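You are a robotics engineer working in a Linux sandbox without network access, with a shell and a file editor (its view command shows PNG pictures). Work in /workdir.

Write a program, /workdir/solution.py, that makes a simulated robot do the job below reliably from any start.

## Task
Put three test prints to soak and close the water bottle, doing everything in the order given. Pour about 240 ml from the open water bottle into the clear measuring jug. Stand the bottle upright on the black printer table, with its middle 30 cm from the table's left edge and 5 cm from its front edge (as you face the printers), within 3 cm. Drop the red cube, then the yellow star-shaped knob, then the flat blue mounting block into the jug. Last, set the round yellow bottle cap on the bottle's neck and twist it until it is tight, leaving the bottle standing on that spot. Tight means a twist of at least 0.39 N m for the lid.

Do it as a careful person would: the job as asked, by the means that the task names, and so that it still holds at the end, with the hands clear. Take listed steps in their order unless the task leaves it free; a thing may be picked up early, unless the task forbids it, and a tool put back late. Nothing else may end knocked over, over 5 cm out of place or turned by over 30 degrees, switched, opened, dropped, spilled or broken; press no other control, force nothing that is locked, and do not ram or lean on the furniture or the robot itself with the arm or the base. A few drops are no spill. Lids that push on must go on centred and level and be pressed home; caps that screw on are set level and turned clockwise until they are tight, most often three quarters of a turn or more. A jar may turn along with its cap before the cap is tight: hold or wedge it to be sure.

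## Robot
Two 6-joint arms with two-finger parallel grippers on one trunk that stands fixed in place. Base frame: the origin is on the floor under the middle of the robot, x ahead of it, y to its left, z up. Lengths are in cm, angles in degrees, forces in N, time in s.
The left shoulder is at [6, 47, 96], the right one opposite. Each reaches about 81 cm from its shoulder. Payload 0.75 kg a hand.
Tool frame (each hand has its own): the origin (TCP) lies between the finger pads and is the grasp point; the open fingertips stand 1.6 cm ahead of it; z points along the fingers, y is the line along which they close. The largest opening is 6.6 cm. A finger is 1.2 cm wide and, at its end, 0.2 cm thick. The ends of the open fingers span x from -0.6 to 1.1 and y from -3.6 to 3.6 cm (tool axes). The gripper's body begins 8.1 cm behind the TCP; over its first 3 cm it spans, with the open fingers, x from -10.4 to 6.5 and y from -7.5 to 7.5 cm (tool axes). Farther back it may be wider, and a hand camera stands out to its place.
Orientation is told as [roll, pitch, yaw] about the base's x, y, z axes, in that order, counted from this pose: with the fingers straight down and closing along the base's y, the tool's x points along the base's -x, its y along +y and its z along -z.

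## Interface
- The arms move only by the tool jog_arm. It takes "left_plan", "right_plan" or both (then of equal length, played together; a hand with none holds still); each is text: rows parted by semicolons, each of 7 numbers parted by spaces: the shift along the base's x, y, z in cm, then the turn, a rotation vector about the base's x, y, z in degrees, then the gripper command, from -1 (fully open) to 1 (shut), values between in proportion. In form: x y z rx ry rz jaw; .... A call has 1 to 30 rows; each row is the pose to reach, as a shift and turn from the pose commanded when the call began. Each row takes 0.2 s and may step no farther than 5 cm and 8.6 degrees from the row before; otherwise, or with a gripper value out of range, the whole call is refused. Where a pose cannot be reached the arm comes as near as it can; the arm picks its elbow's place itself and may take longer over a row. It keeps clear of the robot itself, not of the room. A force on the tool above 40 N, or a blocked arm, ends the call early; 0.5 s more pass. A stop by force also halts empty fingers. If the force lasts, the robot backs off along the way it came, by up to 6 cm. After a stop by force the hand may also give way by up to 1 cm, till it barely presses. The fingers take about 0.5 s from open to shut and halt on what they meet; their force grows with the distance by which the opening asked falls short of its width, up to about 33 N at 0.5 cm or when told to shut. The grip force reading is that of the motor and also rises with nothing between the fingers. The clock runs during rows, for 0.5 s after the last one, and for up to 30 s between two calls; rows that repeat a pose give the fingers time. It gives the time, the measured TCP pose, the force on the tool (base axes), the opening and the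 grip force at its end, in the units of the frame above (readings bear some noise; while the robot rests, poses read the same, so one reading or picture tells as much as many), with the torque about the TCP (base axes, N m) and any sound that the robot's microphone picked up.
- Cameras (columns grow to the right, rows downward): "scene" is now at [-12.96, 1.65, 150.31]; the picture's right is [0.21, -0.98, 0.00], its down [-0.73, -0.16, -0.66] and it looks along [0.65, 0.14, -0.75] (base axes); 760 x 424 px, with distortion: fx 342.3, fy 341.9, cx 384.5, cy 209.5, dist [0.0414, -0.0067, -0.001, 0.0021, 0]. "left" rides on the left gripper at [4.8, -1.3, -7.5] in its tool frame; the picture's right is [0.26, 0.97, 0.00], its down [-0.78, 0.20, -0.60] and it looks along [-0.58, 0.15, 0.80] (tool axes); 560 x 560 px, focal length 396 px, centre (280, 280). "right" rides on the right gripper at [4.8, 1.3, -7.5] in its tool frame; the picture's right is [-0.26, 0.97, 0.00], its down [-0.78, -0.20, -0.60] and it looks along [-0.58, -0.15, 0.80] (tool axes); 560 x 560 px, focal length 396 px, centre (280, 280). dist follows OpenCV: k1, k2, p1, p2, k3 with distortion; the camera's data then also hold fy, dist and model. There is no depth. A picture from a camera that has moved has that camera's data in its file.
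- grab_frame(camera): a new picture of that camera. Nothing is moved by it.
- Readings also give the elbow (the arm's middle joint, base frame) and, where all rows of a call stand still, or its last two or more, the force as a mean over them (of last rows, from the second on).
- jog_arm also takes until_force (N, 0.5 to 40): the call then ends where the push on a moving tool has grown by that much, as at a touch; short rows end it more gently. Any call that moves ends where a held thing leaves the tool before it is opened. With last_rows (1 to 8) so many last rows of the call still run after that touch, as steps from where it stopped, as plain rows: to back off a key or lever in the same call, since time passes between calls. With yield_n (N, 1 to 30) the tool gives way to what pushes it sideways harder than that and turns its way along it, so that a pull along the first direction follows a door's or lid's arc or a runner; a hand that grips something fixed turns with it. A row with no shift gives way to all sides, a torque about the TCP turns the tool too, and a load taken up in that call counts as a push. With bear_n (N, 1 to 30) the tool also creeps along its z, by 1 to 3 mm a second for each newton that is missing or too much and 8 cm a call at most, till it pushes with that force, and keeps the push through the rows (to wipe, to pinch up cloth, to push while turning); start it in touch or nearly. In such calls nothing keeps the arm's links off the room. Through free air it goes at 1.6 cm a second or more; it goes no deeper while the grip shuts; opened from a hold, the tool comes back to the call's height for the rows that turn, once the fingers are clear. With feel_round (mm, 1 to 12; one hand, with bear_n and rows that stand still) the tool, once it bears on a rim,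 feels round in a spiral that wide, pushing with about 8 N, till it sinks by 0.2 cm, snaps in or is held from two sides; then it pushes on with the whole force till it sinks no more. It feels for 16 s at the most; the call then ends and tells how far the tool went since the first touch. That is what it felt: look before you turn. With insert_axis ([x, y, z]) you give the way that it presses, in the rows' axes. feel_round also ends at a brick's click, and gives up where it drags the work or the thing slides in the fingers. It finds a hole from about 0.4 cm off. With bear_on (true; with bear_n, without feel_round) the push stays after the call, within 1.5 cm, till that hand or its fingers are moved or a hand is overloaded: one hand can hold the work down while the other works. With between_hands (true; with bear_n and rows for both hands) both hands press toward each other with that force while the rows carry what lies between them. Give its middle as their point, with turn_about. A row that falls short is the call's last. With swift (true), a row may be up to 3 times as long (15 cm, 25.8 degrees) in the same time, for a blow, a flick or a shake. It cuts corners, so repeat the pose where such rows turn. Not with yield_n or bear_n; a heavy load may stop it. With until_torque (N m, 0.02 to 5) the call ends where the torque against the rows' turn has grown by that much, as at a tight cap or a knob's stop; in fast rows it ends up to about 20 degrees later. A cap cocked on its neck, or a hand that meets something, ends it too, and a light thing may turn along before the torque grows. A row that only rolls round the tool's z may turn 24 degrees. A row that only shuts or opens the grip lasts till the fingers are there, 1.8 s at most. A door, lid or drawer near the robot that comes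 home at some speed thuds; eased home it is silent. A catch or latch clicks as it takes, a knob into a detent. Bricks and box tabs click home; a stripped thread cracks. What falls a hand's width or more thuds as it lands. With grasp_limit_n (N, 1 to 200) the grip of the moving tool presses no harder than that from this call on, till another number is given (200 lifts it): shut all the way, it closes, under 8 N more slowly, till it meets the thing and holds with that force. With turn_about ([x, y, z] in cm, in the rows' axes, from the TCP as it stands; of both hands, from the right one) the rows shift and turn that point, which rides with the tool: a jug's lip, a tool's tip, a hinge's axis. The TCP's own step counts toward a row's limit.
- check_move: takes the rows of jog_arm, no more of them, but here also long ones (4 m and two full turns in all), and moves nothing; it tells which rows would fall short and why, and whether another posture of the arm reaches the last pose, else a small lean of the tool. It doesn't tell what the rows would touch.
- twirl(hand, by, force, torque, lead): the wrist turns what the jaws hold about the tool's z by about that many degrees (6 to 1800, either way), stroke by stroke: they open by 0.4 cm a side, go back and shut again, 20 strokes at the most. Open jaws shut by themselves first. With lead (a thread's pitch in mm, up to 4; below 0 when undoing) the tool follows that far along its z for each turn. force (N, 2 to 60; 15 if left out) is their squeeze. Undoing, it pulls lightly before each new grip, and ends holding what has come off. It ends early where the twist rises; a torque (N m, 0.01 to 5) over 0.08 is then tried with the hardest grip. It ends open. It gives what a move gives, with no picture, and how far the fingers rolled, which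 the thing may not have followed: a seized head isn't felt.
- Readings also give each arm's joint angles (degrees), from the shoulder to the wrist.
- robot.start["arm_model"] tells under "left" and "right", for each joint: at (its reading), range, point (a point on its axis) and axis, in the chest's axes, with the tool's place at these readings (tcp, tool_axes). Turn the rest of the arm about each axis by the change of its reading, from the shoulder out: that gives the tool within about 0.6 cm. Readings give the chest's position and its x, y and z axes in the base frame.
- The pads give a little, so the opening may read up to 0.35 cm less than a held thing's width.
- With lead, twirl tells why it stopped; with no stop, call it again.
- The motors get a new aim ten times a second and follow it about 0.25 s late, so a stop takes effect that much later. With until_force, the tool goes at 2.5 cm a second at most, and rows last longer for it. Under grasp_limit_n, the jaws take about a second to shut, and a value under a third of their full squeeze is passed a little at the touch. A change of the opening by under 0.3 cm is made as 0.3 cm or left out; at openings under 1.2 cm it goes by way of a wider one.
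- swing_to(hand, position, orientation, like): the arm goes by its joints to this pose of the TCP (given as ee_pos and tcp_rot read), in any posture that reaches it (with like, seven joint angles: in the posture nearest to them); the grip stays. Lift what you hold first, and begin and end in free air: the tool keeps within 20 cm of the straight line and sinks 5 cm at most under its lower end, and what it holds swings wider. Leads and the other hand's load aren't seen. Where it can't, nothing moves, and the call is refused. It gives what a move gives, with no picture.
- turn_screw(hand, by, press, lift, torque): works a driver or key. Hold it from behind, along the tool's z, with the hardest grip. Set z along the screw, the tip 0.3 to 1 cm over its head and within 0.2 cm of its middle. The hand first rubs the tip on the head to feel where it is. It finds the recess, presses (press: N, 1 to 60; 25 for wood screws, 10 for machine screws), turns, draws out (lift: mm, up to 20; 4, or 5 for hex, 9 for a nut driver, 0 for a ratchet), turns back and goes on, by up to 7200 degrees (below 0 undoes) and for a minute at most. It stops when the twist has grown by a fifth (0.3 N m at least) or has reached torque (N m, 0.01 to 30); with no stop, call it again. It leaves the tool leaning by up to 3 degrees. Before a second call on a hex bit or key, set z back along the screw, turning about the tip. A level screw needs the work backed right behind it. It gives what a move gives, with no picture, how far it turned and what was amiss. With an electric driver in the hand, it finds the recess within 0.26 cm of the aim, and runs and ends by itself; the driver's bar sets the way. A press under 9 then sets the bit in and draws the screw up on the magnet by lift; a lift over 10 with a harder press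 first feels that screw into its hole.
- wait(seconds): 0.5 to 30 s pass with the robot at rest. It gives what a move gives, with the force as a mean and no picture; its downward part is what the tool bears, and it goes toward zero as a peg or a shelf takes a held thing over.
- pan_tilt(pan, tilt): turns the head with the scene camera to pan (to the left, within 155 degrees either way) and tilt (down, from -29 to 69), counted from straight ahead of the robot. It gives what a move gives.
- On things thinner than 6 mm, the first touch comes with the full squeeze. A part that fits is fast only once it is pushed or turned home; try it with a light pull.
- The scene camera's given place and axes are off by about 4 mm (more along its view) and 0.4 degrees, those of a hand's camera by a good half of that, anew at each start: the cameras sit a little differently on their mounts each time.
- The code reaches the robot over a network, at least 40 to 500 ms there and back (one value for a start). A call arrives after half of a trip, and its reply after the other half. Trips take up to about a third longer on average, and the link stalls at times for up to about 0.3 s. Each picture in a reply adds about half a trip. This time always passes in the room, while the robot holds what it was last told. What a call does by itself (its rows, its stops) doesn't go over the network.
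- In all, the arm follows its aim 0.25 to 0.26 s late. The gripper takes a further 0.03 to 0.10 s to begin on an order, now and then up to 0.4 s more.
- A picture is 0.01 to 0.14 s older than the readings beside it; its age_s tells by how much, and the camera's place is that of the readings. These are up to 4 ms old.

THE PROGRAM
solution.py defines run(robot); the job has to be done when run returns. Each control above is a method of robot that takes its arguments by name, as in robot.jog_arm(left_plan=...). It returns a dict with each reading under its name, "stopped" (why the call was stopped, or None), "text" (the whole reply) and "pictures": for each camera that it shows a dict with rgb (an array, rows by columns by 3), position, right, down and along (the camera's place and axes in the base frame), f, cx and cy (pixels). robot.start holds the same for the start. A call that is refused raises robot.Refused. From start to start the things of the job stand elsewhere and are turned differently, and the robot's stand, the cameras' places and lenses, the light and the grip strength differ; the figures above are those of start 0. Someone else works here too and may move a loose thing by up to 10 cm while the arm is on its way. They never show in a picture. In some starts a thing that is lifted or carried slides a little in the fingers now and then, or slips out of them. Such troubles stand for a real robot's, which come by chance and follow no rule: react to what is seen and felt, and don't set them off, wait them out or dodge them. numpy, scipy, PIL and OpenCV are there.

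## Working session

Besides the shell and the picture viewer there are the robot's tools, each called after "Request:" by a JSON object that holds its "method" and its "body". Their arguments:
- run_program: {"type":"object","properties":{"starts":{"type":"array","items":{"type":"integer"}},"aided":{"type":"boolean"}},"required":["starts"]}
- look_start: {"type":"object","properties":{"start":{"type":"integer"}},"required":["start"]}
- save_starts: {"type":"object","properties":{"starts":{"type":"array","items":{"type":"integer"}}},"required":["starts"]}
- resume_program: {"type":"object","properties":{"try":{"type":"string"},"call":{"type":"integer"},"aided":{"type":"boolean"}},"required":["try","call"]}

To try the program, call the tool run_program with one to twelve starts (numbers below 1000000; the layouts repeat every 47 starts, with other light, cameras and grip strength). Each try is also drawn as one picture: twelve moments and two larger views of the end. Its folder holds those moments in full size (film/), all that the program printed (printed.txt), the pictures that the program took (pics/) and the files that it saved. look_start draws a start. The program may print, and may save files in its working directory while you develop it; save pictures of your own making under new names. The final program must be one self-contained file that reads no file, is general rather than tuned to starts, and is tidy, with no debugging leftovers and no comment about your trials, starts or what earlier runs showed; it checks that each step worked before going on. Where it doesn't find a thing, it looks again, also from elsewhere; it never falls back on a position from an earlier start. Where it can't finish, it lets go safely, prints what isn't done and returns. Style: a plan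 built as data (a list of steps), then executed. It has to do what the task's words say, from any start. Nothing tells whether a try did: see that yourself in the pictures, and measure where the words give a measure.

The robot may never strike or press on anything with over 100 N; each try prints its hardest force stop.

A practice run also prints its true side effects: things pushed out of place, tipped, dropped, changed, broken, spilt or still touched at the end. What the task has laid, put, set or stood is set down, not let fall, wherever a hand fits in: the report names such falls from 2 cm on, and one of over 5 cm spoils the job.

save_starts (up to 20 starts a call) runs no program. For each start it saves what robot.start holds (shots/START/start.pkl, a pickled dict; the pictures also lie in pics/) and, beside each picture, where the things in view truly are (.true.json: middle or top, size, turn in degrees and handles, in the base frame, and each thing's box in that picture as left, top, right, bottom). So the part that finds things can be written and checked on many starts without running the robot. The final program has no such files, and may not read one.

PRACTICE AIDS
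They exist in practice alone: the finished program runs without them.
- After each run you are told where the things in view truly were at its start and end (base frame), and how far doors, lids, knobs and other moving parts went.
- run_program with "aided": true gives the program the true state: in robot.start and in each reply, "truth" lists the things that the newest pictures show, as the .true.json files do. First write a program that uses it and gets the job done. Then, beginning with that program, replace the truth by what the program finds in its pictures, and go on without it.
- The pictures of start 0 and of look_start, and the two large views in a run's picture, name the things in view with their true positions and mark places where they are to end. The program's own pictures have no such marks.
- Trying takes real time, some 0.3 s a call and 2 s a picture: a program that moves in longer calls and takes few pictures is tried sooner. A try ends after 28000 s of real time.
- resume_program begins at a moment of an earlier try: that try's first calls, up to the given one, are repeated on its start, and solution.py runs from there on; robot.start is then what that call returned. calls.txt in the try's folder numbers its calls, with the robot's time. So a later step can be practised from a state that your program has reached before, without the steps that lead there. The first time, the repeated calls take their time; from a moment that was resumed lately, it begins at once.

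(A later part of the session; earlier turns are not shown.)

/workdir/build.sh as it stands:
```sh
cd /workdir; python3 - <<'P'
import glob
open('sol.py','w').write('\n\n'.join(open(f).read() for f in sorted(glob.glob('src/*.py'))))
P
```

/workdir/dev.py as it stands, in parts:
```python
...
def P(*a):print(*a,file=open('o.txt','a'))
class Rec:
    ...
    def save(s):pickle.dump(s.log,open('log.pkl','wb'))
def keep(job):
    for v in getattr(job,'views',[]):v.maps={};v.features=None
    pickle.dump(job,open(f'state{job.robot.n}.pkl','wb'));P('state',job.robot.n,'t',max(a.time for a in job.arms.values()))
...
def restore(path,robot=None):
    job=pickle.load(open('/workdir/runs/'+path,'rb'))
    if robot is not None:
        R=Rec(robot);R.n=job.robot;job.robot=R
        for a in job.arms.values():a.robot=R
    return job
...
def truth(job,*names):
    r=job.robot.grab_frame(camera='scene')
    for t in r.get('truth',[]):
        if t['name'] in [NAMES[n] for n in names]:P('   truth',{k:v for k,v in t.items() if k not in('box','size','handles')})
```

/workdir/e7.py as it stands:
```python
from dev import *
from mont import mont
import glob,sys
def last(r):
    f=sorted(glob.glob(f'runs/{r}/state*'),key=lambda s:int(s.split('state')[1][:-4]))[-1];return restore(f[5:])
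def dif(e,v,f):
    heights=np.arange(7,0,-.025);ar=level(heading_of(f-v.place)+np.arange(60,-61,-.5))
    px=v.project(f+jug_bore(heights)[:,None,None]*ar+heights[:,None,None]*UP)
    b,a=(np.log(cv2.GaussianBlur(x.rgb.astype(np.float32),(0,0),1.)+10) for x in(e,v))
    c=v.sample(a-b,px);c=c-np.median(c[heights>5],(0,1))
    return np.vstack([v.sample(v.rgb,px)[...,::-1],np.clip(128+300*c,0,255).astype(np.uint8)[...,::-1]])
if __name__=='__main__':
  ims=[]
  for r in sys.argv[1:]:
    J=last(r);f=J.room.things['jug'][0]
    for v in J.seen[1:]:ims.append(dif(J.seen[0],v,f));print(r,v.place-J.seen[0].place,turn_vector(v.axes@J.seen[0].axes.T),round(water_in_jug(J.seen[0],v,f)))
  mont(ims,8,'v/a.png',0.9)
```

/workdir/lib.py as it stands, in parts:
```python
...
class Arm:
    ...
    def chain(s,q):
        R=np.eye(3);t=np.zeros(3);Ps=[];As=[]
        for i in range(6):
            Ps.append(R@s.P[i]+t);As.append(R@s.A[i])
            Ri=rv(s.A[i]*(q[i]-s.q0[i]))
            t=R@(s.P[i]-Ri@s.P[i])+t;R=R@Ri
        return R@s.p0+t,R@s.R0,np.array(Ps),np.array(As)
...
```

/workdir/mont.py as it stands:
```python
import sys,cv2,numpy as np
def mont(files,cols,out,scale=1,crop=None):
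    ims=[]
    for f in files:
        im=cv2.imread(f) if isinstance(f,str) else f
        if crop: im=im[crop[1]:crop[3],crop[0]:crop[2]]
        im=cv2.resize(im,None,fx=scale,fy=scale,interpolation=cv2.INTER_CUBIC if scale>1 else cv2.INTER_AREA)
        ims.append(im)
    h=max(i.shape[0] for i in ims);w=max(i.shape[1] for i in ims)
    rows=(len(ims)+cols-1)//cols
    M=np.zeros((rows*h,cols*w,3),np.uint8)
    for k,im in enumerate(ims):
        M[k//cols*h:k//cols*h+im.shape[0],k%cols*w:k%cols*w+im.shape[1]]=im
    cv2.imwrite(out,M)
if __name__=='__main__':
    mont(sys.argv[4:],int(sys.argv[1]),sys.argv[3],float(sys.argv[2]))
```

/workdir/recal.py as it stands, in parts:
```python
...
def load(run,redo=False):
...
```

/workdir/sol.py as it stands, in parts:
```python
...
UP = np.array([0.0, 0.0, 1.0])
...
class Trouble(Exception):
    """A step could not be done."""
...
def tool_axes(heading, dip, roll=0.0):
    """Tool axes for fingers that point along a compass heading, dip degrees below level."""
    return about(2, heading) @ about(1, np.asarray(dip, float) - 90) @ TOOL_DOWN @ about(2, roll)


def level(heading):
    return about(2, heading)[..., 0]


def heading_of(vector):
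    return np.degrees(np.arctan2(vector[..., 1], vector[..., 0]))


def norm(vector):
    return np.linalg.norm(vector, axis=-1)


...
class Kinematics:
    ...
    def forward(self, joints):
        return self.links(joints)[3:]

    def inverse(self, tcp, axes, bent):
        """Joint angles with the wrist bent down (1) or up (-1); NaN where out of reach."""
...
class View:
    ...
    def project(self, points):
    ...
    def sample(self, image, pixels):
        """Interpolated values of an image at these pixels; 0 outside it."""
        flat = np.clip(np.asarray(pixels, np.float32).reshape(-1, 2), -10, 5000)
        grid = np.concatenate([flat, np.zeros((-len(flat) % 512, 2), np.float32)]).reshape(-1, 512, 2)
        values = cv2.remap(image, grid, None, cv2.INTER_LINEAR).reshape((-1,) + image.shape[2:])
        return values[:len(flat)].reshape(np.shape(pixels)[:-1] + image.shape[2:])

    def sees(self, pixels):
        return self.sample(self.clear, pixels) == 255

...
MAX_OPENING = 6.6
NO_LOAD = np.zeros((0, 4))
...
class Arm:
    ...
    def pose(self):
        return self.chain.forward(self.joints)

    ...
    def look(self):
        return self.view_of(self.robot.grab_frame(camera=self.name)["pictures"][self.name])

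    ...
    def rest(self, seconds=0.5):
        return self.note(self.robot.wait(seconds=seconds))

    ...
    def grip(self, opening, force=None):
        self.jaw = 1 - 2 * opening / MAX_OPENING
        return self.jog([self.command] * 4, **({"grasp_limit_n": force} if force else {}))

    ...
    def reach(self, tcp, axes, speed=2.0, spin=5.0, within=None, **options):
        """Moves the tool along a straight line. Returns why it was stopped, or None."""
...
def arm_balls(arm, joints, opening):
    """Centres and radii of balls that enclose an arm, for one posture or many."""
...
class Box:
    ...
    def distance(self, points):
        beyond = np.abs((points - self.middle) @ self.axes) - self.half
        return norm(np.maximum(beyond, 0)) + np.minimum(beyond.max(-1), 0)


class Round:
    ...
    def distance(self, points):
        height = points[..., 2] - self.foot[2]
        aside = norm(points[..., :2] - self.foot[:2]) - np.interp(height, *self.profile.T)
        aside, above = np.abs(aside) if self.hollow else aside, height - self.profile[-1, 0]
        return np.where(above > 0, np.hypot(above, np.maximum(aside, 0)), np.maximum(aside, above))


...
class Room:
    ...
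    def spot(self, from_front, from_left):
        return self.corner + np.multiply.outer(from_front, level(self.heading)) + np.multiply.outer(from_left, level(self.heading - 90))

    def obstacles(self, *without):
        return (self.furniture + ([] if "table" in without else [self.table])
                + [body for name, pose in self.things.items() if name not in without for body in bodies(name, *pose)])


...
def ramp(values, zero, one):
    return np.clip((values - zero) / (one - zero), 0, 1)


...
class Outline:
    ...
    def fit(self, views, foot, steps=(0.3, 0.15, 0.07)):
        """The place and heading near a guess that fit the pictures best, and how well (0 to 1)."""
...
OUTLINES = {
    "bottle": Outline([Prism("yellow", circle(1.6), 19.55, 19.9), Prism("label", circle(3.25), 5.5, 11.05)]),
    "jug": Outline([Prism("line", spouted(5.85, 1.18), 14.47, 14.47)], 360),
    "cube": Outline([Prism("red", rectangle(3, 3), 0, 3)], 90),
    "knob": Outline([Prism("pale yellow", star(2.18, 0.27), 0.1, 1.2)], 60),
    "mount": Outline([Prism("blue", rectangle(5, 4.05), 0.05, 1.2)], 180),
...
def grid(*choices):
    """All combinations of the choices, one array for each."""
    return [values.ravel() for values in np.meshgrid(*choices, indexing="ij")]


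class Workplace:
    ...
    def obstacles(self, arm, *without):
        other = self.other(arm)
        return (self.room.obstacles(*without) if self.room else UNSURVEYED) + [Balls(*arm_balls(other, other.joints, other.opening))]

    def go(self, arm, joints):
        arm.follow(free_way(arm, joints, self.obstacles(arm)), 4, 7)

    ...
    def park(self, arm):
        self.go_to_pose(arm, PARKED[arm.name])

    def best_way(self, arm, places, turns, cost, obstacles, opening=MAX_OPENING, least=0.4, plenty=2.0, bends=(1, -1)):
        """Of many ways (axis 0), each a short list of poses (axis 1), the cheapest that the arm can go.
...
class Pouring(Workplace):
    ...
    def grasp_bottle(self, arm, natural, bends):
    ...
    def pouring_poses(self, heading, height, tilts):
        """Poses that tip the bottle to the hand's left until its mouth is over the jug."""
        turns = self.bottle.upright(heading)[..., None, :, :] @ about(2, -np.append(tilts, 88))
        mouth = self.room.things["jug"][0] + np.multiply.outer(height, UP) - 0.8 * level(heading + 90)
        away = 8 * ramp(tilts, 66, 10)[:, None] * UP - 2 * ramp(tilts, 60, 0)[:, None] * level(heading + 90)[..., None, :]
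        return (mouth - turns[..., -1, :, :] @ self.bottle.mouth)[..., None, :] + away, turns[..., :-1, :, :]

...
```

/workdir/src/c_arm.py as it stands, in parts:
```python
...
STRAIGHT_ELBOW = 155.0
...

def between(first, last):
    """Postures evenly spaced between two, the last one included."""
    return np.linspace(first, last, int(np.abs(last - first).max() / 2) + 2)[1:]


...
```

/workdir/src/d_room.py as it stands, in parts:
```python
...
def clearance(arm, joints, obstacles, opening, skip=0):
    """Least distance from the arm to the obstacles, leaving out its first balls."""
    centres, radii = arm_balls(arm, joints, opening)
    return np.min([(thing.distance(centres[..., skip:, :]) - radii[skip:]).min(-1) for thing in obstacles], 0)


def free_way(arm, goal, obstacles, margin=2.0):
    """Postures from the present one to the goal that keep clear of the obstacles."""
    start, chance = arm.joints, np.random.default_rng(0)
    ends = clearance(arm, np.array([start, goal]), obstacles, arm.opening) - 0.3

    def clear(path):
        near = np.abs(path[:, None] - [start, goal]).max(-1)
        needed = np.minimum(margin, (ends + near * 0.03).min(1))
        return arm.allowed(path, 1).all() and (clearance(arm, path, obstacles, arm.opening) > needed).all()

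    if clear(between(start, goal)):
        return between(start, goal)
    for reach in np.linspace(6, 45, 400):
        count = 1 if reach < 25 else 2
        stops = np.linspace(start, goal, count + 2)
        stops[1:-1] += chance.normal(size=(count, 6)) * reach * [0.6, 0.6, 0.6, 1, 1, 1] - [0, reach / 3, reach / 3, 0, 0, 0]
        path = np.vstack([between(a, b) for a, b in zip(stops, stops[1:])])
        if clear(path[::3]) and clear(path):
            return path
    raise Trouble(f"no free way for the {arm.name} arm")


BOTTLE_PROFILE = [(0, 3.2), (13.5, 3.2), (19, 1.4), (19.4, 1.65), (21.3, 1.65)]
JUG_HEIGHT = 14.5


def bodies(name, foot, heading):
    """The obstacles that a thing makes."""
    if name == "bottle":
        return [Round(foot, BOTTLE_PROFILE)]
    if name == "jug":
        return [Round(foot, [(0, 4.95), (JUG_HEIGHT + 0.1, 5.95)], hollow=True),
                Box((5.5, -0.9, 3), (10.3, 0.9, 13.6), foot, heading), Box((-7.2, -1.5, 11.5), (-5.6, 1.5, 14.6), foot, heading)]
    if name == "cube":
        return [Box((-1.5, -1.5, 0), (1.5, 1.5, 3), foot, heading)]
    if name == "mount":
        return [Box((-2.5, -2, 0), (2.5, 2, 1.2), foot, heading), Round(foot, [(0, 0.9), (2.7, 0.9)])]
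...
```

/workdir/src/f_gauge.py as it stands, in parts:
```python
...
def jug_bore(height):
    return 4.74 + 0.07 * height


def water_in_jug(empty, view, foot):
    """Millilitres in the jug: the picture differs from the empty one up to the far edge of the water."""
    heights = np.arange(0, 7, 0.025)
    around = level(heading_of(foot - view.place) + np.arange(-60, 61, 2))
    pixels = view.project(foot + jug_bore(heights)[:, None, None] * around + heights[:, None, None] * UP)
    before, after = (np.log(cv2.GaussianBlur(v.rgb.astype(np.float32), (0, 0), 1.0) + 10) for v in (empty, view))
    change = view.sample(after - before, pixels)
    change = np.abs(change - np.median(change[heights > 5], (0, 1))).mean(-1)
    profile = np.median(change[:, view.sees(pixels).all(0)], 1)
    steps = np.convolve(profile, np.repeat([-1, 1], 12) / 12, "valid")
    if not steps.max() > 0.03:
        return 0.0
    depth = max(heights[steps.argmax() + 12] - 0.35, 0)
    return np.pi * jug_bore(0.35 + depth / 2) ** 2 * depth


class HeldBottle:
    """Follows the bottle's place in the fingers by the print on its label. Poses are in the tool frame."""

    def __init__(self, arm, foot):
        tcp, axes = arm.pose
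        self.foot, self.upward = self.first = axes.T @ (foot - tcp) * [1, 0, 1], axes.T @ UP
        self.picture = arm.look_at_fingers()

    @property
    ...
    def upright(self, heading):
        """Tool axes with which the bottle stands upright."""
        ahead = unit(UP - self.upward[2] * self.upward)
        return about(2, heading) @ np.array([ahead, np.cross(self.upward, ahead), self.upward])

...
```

View /workdir/v/a.png

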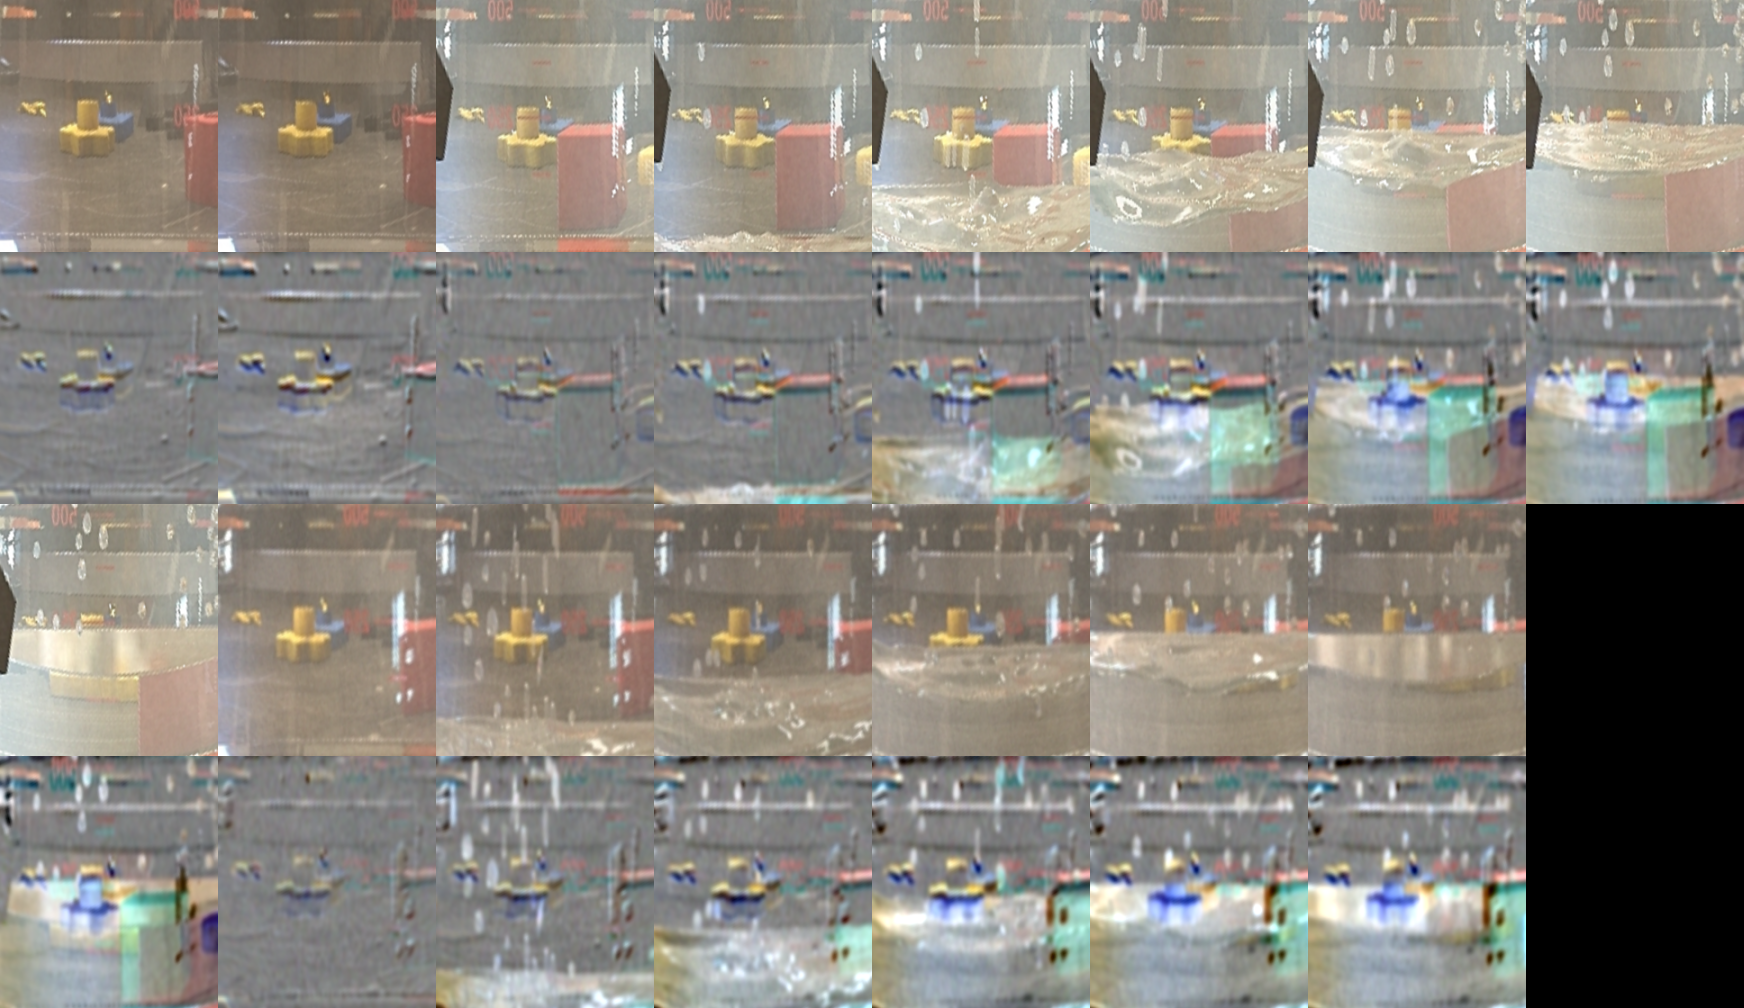

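```bash
cd /workdir && python3 - <<'P'
s=open('src/f_gauge.py').read()
a=s.index('def water_in_jug');b=s.index('class HeldBottle')
s=s[:a]+'''def water_in_jug(empty, view, foot):
    """Millilitres in the jug: the picture differs from the empty one up to the far edge of the water."""
    heights = np.arange(-0.6, 6, 0.025)
    wall = level(heading_of(foot - view.place) + np.arange(-60, 61, 1.5))
    wall = foot + jug_bore(heights)[:, None, None] * wall + heights[:, None, None] * UP
    before, after = (v.sample(np.log(cv2.GaussianBlur(v.rgb.astype(np.float32), (0, 0), 0.8) + 10), v.project(wall))
                     for v in (empty, view))
    after -= np.median((after - before)[heights > 4.5], (0, 1))
    change = np.maximum(after - ndimage.maximum_filter(before, (9, 3, 1)), ndimage.minimum_filter(before, (9, 3, 1)) - after)
    change = np.clip(change, 0, 0.3).mean(-1)[:, view.sees(view.project(wall)).all(0)]
    fading = np.exp(-np.arange(30) / 20)
    steps = np.convolve(change.mean(1), np.r_[-fading[::-1], fading] / fading.sum(), "valid")
    if not steps.max() > 0.02:
        return 0.0
    depth = max(heights[steps.argmax() + 30] - 0.35, 0)
    return np.pi * jug_bore(0.35 + depth / 2) ** 2 * depth, steps.max()


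'''+s[b:]
s=s.replace("        return 0.0\n    depth","        return 0.0, steps.max()\n    depth")
open('src/f_gauge.py','w').write(s)
P
sh build.sh; cat > e8.py <<'P'
from e7 import *
for r in sys.argv[1:]:
    J=last(r);f=J.room.things['jug'][0]
    print(r,[(lambda x:f'{x[0]:.0f}/{x[1]:.3f}')(water_in_jug(J.seen[0],v,f)) for v in J.seen[1:]])
V=pickle.load(open('runs/014_start2/V.pkl','rb'));J=restore('014_start2/state130.pkl');f=J.room.things['jug'][0]
print([(lambda x:f'{x[0]:.0f}/{x[1]:.3f}')(water_in_jug(V[0],V[i],f)) for i in(1,3,4,6,7,9,10,12,13,15,16,18,19)])
P
python3 e8.py 015_start5 015_start0 015_start2; cat > e9.py <<'P'
from dev import *
J=restore('015_start2/state68.pkl');a=J.right
def why(a,q,obs,opening):
    c,r=arm_balls(a,q,opening);d=np.array([o.distance(c)-r for o in obs]);i=np.unravel_index(d.argmin(),d.shape)
    return f'{d.min():.1f} obs{i[0]}{type(obs[i[0]]).__name__[:1]} ball{i[-1]}'
if __name__=='__main__':
  for h in(17.5,18.3,19.1,20):
    pl,tu=J.pouring_poses(np.array(10),np.array(h),np.array([0,25,50,66,82,96]))
    print(h,[why(a,q,J.obstacles(a),5.3) for q in a.chain.inverse(pl,tu,-1)])
  J=restore('015_start2/state105.pkl');a=J.right;a.load=NO_LOAD
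  for H in range(-10,90,15):
    tu=J.bottle.upright(H);print(H,why(a,a.chain.inverse(J.room.spot(5,30)-tu@J.bottle.foot+UP,tu,-1),J.obstacles(a),6.6))
P
python3 e9.py
```

```text
015_start5 ['0/0.001', '0/0.010']
015_start0 ['0/0.001', '2/0.146', '96/0.125', '177/0.136', '206/0.092', '202/0.088', '200/0.082']
015_start2 ['0/0.001', '47/0.116', '136/0.107', '202/0.145', '229/0.151', '227/0.155']
['0/0.001', '0/0.002', '0/0.002', '0/0.002', '23/0.130', '40/0.169', '72/0.201', '93/0.198', '119/0.156', '143/0.169', '170/0.161', '183/0.209', '181/0.207']
17.5 ['5.7 obs10R ball39', '6.1 obs10R ball20', '3.2 obs10R ball19', '1.7 obs10R ball44', '0.6 obs10R ball44', '-0.8 obs10R ball45']
18.3 ['6.0 obs10R ball39', '6.8 obs10R ball20', '3.6 obs10R ball21', '2.3 obs10R ball44', '1.2 obs10R ball44', '-0.0 obs10R ball45']
19.1 ['6.3 obs10R ball39', '7.4 obs10R ball20', '4.0 obs10R ball21', '3.0 obs10R ball44', '1.9 obs10R ball44', '0.8 obs10R ball45']
20 ['6.7 obs10R ball39', '8.2 obs10R ball20', '4.5 obs10R ball21', '3.5 obs10R ball19', '2.7 obs10R ball44', '1.6 obs10R ball45']
-10 2.2 obs0B ball37
5 2.2 obs0B ball37
20 2.5 obs0B ball37
35 2.8 obs0B ball38
50 4.5 obs0B ball38
65 4.9 obs9B ball32
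80 4.9 obs9B ball32
```

```bash
cd /workdir && python3 - <<'P'
s=open('src/f_gauge.py').read()
s=s.replace("change = np.clip(change, 0, 0.3).mean(-1)[:,","change = ramp(change.max(-1), 0.02, 0.08)[:,")
s=s.replace("steps.max() > 0.02","steps.max() > 0.2")
open('src/f_gauge.py','w').write(s)
P
sh build.sh; python3 e8.py 015_start5 015_start0 015_start2
```

```text
015_start5 ['0/0.012', '0/0.079']
015_start0 ['0/0.005', '9/0.822', '111/0.743', '181/0.721', '216/0.539', '247/0.522', '243/0.485']
015_start2 ['0/0.008', '49/0.703', '137/0.641', '206/0.773', '235/0.776', '233/0.792']
['0/0.015', '0/0.020', '0/0.024', '0/0.025', '29/0.679', '41/0.873', '76/0.857', '96/0.873', '122/0.782', '149/0.750', '170/0.656', '187/0.741', '187/0.710']
```

```bash
cd /workdir && python3 - <<'P'
s=open('src/f_gauge.py').read()
s=s.replace("return 0.0, steps.max()","return 0.0").replace("* depth, steps.max()","* depth").replace("heights[steps.argmax() + 30] - 0.35","heights[steps.argmax() + 30] - 0.4")
open('src/f_gauge.py','w').write(s)
P
cat > src/i_pick.py <<'P'
# ---------------------------------------------------------------- small things

# Width between the fingers, height of the grip, and closing directions from the thing's own heading.
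GRIPS = {"cube": (3.0, 1.7, np.arange(0, 360, 90)), "knob": (4.0, 0.8, np.arange(30, 360, 60)),
         "mount": (4.05, 0.8, np.array([90, 270])), "cap": (3.2, 0.8, np.arange(0, 360, 10))}
TIP_GAP = 0.25


def grip_pose(foot, height, closing, dip):
    """The tool's pose for pinching a thing at a height, with the fingertips just off the table."""
    axes = tool_axes(closing - 90, dip)
    beyond = (height - TIP_GAP - 0.6 * np.abs(np.cos(np.radians(dip)))) / np.sin(np.radians(dip))
    return foot + height * UP - (1.6 - np.minimum(beyond, 1.6))[..., None] * axes[..., 2], axes


class Picking(Pouring):
    def plan_pick(self, arm, name, opening):
        width, height, closings = GRIPS[name]
        foot, heading = self.room.things[name]
        closing, dip = grid(heading + closings, np.arange(35, 146, 5))
        tcp, axes = grip_pose(foot, height, closing, dip)
        places = np.stack([tcp - 6 * axes[..., 2], tcp - 3 * axes[..., 2], tcp, tcp + 4 * UP], 1)
        obstacles = self.obstacles(arm, name, "table")
        way = self.best_way(arm, places, np.repeat(axes[:, None], 4, 1), np.abs(dip - 90) / 5, obstacles, opening, plenty=1.5)
        return way and (closing[way[0]] - heading, dip[way[0]], way[1])

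    def pick(self, arm, name):
        width, height, _ = GRIPS[name]
        opening = min(width + 2.4, MAX_OPENING)
        closing, dip, joints = self.plan_pick(arm, name, opening)
        arm.grip(opening)
        self.go(arm, joints[0])
        arm.rest()
        self.seen = [arm.look()]
        expected, heading = self.room.things[name]
        foot, turned, quality = OUTLINES[name].fit(self.seen, expected)
        print("pick", name, closing, dip, joints[2], foot - expected, turned - heading, quality)
        tcp, axes = grip_pose(foot, height, heading + closing, dip)
        arm.reach(tcp - 1.5 * axes[:, 2], axes, 1.0, within=0.2)
        arm.reach(tcp, axes, 0.5, within=0.15)
        print("at", arm.pose[0] - tcp, arm.force)
        arm.grip(0, 20)
        place, axes = arm.pose
        self.held = axes.T @ (foot - place) * [1, 0, 1], axes.T @ UP
        self.seen.append(arm.look())
        arm.reach(tcp + 4 * UP, axes, 1.0)
        self.seen.append(arm.look())
        del self.room.things[name]
        print("opening", arm.opening, self.held)
P
sh build.sh; cat > solution.py <<'P'
import sys
sys.path.insert(0,'/workdir')
from dev import *
def run(robot):
    J=restore('015_start2/state117.pkl',robot);J.__class__=Picking
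    J.park(J.left);J.pick(J.right,'cap');truth(J,'cap');V=J.seen;J.park(J.right)
    f=J.grasp_bottle(J.left,-45,(1,-1));P(f,J.left.opening,J.left.joints);truth(J,'bottle');V.append(J.left.look());keep(J)
    pickle.dump(V,open('V.pkl','wb'));J.robot.save()
P
```

```text
(no output)
```

Request:
{"method": "resume_program", "body": {"try": "015_start2", "call": 117, "aided": true}}

```text
start 2: the program crashed; ended at 259 s after 2 calls; force stops 0; side effects: none; picture: runs/016_start2/film.png
truly, at the start (base frame, cm): water bottle middle [43.4, -3.1, 86.6], turned 163.0 degrees; measuring jug middle [37.0, 14.5, 83.2], turned -7.0 degrees; printer table top [40.0, 3.0, 76.0], turned -90.0 degrees; printed cube middle [32.6, 3.4, 77.5], turned 98.0 degrees; printed knob middle [44.0, -11.0, 77.3], turned -90.0 degrees; printed mount middle [44.0, -18.0, 77.0], turned -90.0 degrees; lid middle [33.0, -4.0, 76.6], turned -90.0 degrees; belt tension knob middle [48.7, 1.0, 81.6], turned to 150.0 degrees (shut 0.0, open 180.0); printed bracket middle [35.1, -18.8, 77.0], turned 2.0 degrees; blue mount brass insert middle [44.0, -18.0, 78.3], slid to -0.0 (shut 0.0, open 0.6); printed fan cover middle [39.3, -26.3, 77.3], turned -85.0 degrees; data cable middle [51.8, 2.2, 78.5]; filament scrap middle [47.7, -19.1, 76.2], turned -70.0 degrees
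truly, at the end (base frame, cm): water bottle middle [35.2, -10.2, 86.6], turned -144.0 degrees; measuring jug middle [37.0, 14.5, 83.2], turned -7.0 degrees; printer table top [40.0, 3.0, 76.0], turned -90.0 degrees; printed cube middle [32.6, 3.4, 77.5], turned 98.0 degrees; printed mount middle [44.0, -18.0, 77.0], turned -90.0 degrees; printed bracket middle [35.1, -18.8, 77.0], turned 2.0 degrees; lid middle [33.0, -4.0, 76.6], turned -90.0 degrees; printed fan cover middle [39.3, -26.3, 77.3], turned -85.0 degrees; belt tension knob middle [48.7, 1.0, 81.6], turned to 150.0 degrees (shut 0.0, open 180.0); filament scrap middle [52.8, -2.0, 76.3], turned -20.0 degrees; filament scrap middle [55.2, -26.1, 76.5], turned -10.0 degrees; data cable middle [51.8, 2.2, 78.5]; large printer print key middle [32.9, -46.0, 81.1], slid to -0.0 (shut 0.0, open 0.2); small build plate middle [63.9, 0.2, 85.4], turned -90.0 degrees; small printer bed middle [64.7, 0.2, 84.8], slid to 0.0 (shut 0.0, open 19.0); camera lead middle [70.7, -25.7, 80.3]
truly, parts that move: belt tension knob turns from 0 (shut) to 180 (open) degrees: 150 at the start, 150 to 150 on the way, 150 at the end; blue mount brass insert slides from 0 (shut) to 6 (open) mm: -0 at the start, -0 to -0 on the way, -0 at the end; camera light button slides from 0 (shut) to 2 (open) mm: -0 at the start, -0 to -0 on the way, -0 at the end; small printer park key slides from 0 (shut) to 2 (open) mm: -0 at the start, -0 to -0 on the way, -0 at the end; small printer heat key slides from 0 (shut) to 2 (open) mm: -0 at the start, -0 to -0 on the way, -0 at the end; small printer print key slides from 0 (shut) to 2 (open) mm: -0 at the start, -0 to -0 on the way, -0 at the end; small printer head slides from -220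 (shut) to 0 (open) mm: -0 at the start, -0 to -0 on the way, -0 at the end; large printer print key slides from 0 (shut) to 2 (open) mm: -0 at the start, -0 to -0 on the way, -0 at the end
Traceback (most recent call last):
  File "solution.py", line 6, in run
    J.park(J.left);J.pick(J.right,'cap');truth(J,'cap');V=J.seen;J.park(J.right)
                   ~~~~~~^^^^^^^^^^^^^^^
  File "/workdir/sol.py", line 1198, in pick
    self.go(arm, joints[0])
    ~~~~~~~^^^^^^^^^^^^^^^^
  File "/workdir/sol.py", line 982, in go
    arm.follow(free_way(arm, joints, self.obstacles(arm)), 4, 7)
               ~~~~~~~~^^^^^^^^^^^^^^^^^^^^^^^^^^^^^^^^^^
  File "/workdir/sol.py", line 649, in free_way
    raise Trouble(f"no free way for the {arm.name} arm")
sol.Trouble: no free way for the right arm
```

```bash
cd /workdir && python3 - <<'P'
s=open('src/d_room.py').read()
a=s.index('def free_way');b=s.index('BOTTLE_PROFILE =')
s=s[:a]+'''def free_way(arm, goal, obstacles, margin=2.0):
    """Postures from the present one to the goal that keep clear of the obstacles; two random trees find detours."""
    ends, chance = np.array([arm.joints, goal]), np.random.default_rng(0)
    room_at_ends = clearance(arm, ends, obstacles, arm.opening) - 0.2

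    def clear(first, last):
        path = between(first, last, 1.0)
        needed = np.minimum(margin, (room_at_ends + 0.04 * np.abs(path[:, None] - ends).max(-1)).min(1))
        return (path[:, 2] < max(STRAIGHT_ELBOW, ends[:, 2].max() + 1)).all() and all(
            (clearance(arm, path[::step], obstacles, arm.opening) > needed[::step]).all() for step in (8, 1))

    def nearest(tree, joints):
        return tree[norm((np.array([branch[-1] for branch in tree]) - joints) * [3, 3, 2, 1, 1, 0.5]).argmin()]

    stops, trees = list(ends) if clear(*ends) else None, ([[ends[0]]], [[ends[1]]])
    for count in range(0 if stops else 4000):
        grown, other = trees[count % 2], trees[1 - count % 2]
        aim = ends[0] + chance.uniform() * (ends[1] - ends[0]) + chance.normal(size=6) * min(15 + count / 20, 50)
        branch = nearest(grown, aim - [0, 10, 10, 0, 0, 0])
        step = np.clip(aim - [0, 10, 10, 0, 0, 0], *(arm.chain.limits + [6, -6]).T) - branch[-1]
        stop = branch[-1] + step * min(1, chance.uniform(5, 40) / np.abs(step).max())
        if clear(branch[-1], stop):
            grown.append(branch + [stop])
            if clear(stop, nearest(other, stop)[-1]):
                stops = (grown[-1] + nearest(other, stop)[::-1])[::1 - 2 * (count % 2)]
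                break
    if not stops:
        raise Trouble(f"no free way for the {arm.name} arm")
    path, at = [], 0
    while at < len(stops) - 1:
        last = next(i for i in range(len(stops) - 1, at, -1) if i == at + 1 or clear(stops[at], stops[i]))
        path, at = path + list(between(stops[at], stops[last], 2.0)), last
    return np.array(path)


'''+s[b:]
open('src/d_room.py','w').write(s)
s=open('src/c_arm.py').read()
s=s.replace('''def between(first, last):
    """Postures evenly spaced between two, the last one included."""
    return np.linspace(first, last, int(np.abs(last - first).max() / 2) + 2)[1:]''','''def between(first, last, step):
    """Postures evenly spaced between two, the last one included."""
    return np.linspace(first, last, int(np.abs(last - first).max() / step) + 2)[1:]''')
open('src/c_arm.py','w').write(s)
P
sh build.sh; cat > e10.py <<'P'
from e9 import *
J=restore('015_start2/state117.pkl');J.__class__=Picking;a=J.right
c,d,q=J.plan_pick(a,'cap',5.6);print(c,d,q,a.joints,[why(a,x,J.obstacles(a,'cap','table'),5.6) for x in q])
a.opening=5.6;t=time.time();p=free_way(a,q[0],J.obstacles(a));print(len(p),time.time()-t);print(np.c_[p,a.chain.forward(p)[0],clearance(a,p,J.obstacles(a),5.6)][::6])
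P
python3 e10.py
```

```text
210.0 115 [[ 68.07  53.94  50.25 -19.43  91.67 -49.76]
 [ 67.05  54.08  55.39 -19.75  86.36 -48.91]
 [ 66.    54.91  59.35 -20.21  81.54 -48.18]
 [ 66.    51.1   58.68 -20.04  85.74 -49.73]] [ 28.98  29.81 138.05 -49.19 -71.33   9.82] ['0.9 obs9R ball22', '1.8 obs9R ball22', '0.8 obs16R ball33', '1.5 obs16R ball33']
104 0.8396382331848145
[[ 28.67  29.11 137.9  -50.23 -69.49   9.21  33.78 -15.3   85.94   1.44]
 [ 26.81  24.94 136.97 -56.48 -58.45   5.56  34.68 -16.5   85.15   1.93]
 [ 19.38  13.43 136.43 -54.08 -61.84   6.91  40.19 -19.76  94.88   5.98]
 [ 11.95   1.91 135.89 -51.68 -65.22   8.26  43.01 -24.55 104.9   11.23]
 [  6.73  -6.94 134.15 -49.34 -66.05   8.68  43.72 -28.54 112.93  10.59]
 [ 12.54  -2.5  126.39 -47.32 -54.07   4.49  47.51 -25.5  112.06   7.69]
 [ 18.36   1.95 118.63 -45.3  -42.09   0.3   50.58 -22.07 111.07   6.14]
 [ 24.17   6.39 110.88 -43.27 -30.11  -3.89  52.82 -18.33 109.96   6.05]
 [ 29.98  10.84 103.12 -41.25 -18.13  -8.08  54.11 -14.36 108.7    8.22]
 [ 35.79  15.29  95.36 -39.22  -6.15 -12.27  54.39 -10.26 107.31   8.53]
 [ 41.6   19.73  87.6  -37.2    5.83 -16.46  53.61  -6.15 105.8    7.97]
 [ 47.41  24.18  79.84 -35.18  17.8  -20.65  51.74  -2.18 104.17   6.54]
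 [ 53.23  28.63  72.08 -33.15  29.78 -24.85  48.79   1.5  102.48   6.16]
 [ 59.04  33.07  64.32 -31.13  41.76 -29.04  44.83   4.73 100.78   7.34]
 [ 62.78  37.84  59.05 -28.66  53.74 -33.67  41.44   5.44  96.95   5.08]
 [ 64.45  42.92  56.27 -25.75  65.72 -38.75  38.76   3.64  91.58   4.7 ]
 [ 66.12  48.01  53.49 -22.83  77.7  -43.83  35.49   1.39  87.16   2.3 ]
 [ 67.79  53.09  50.71 -19.92  89.68 -48.91  31.87  -1.12  83.81   1.03]]
```

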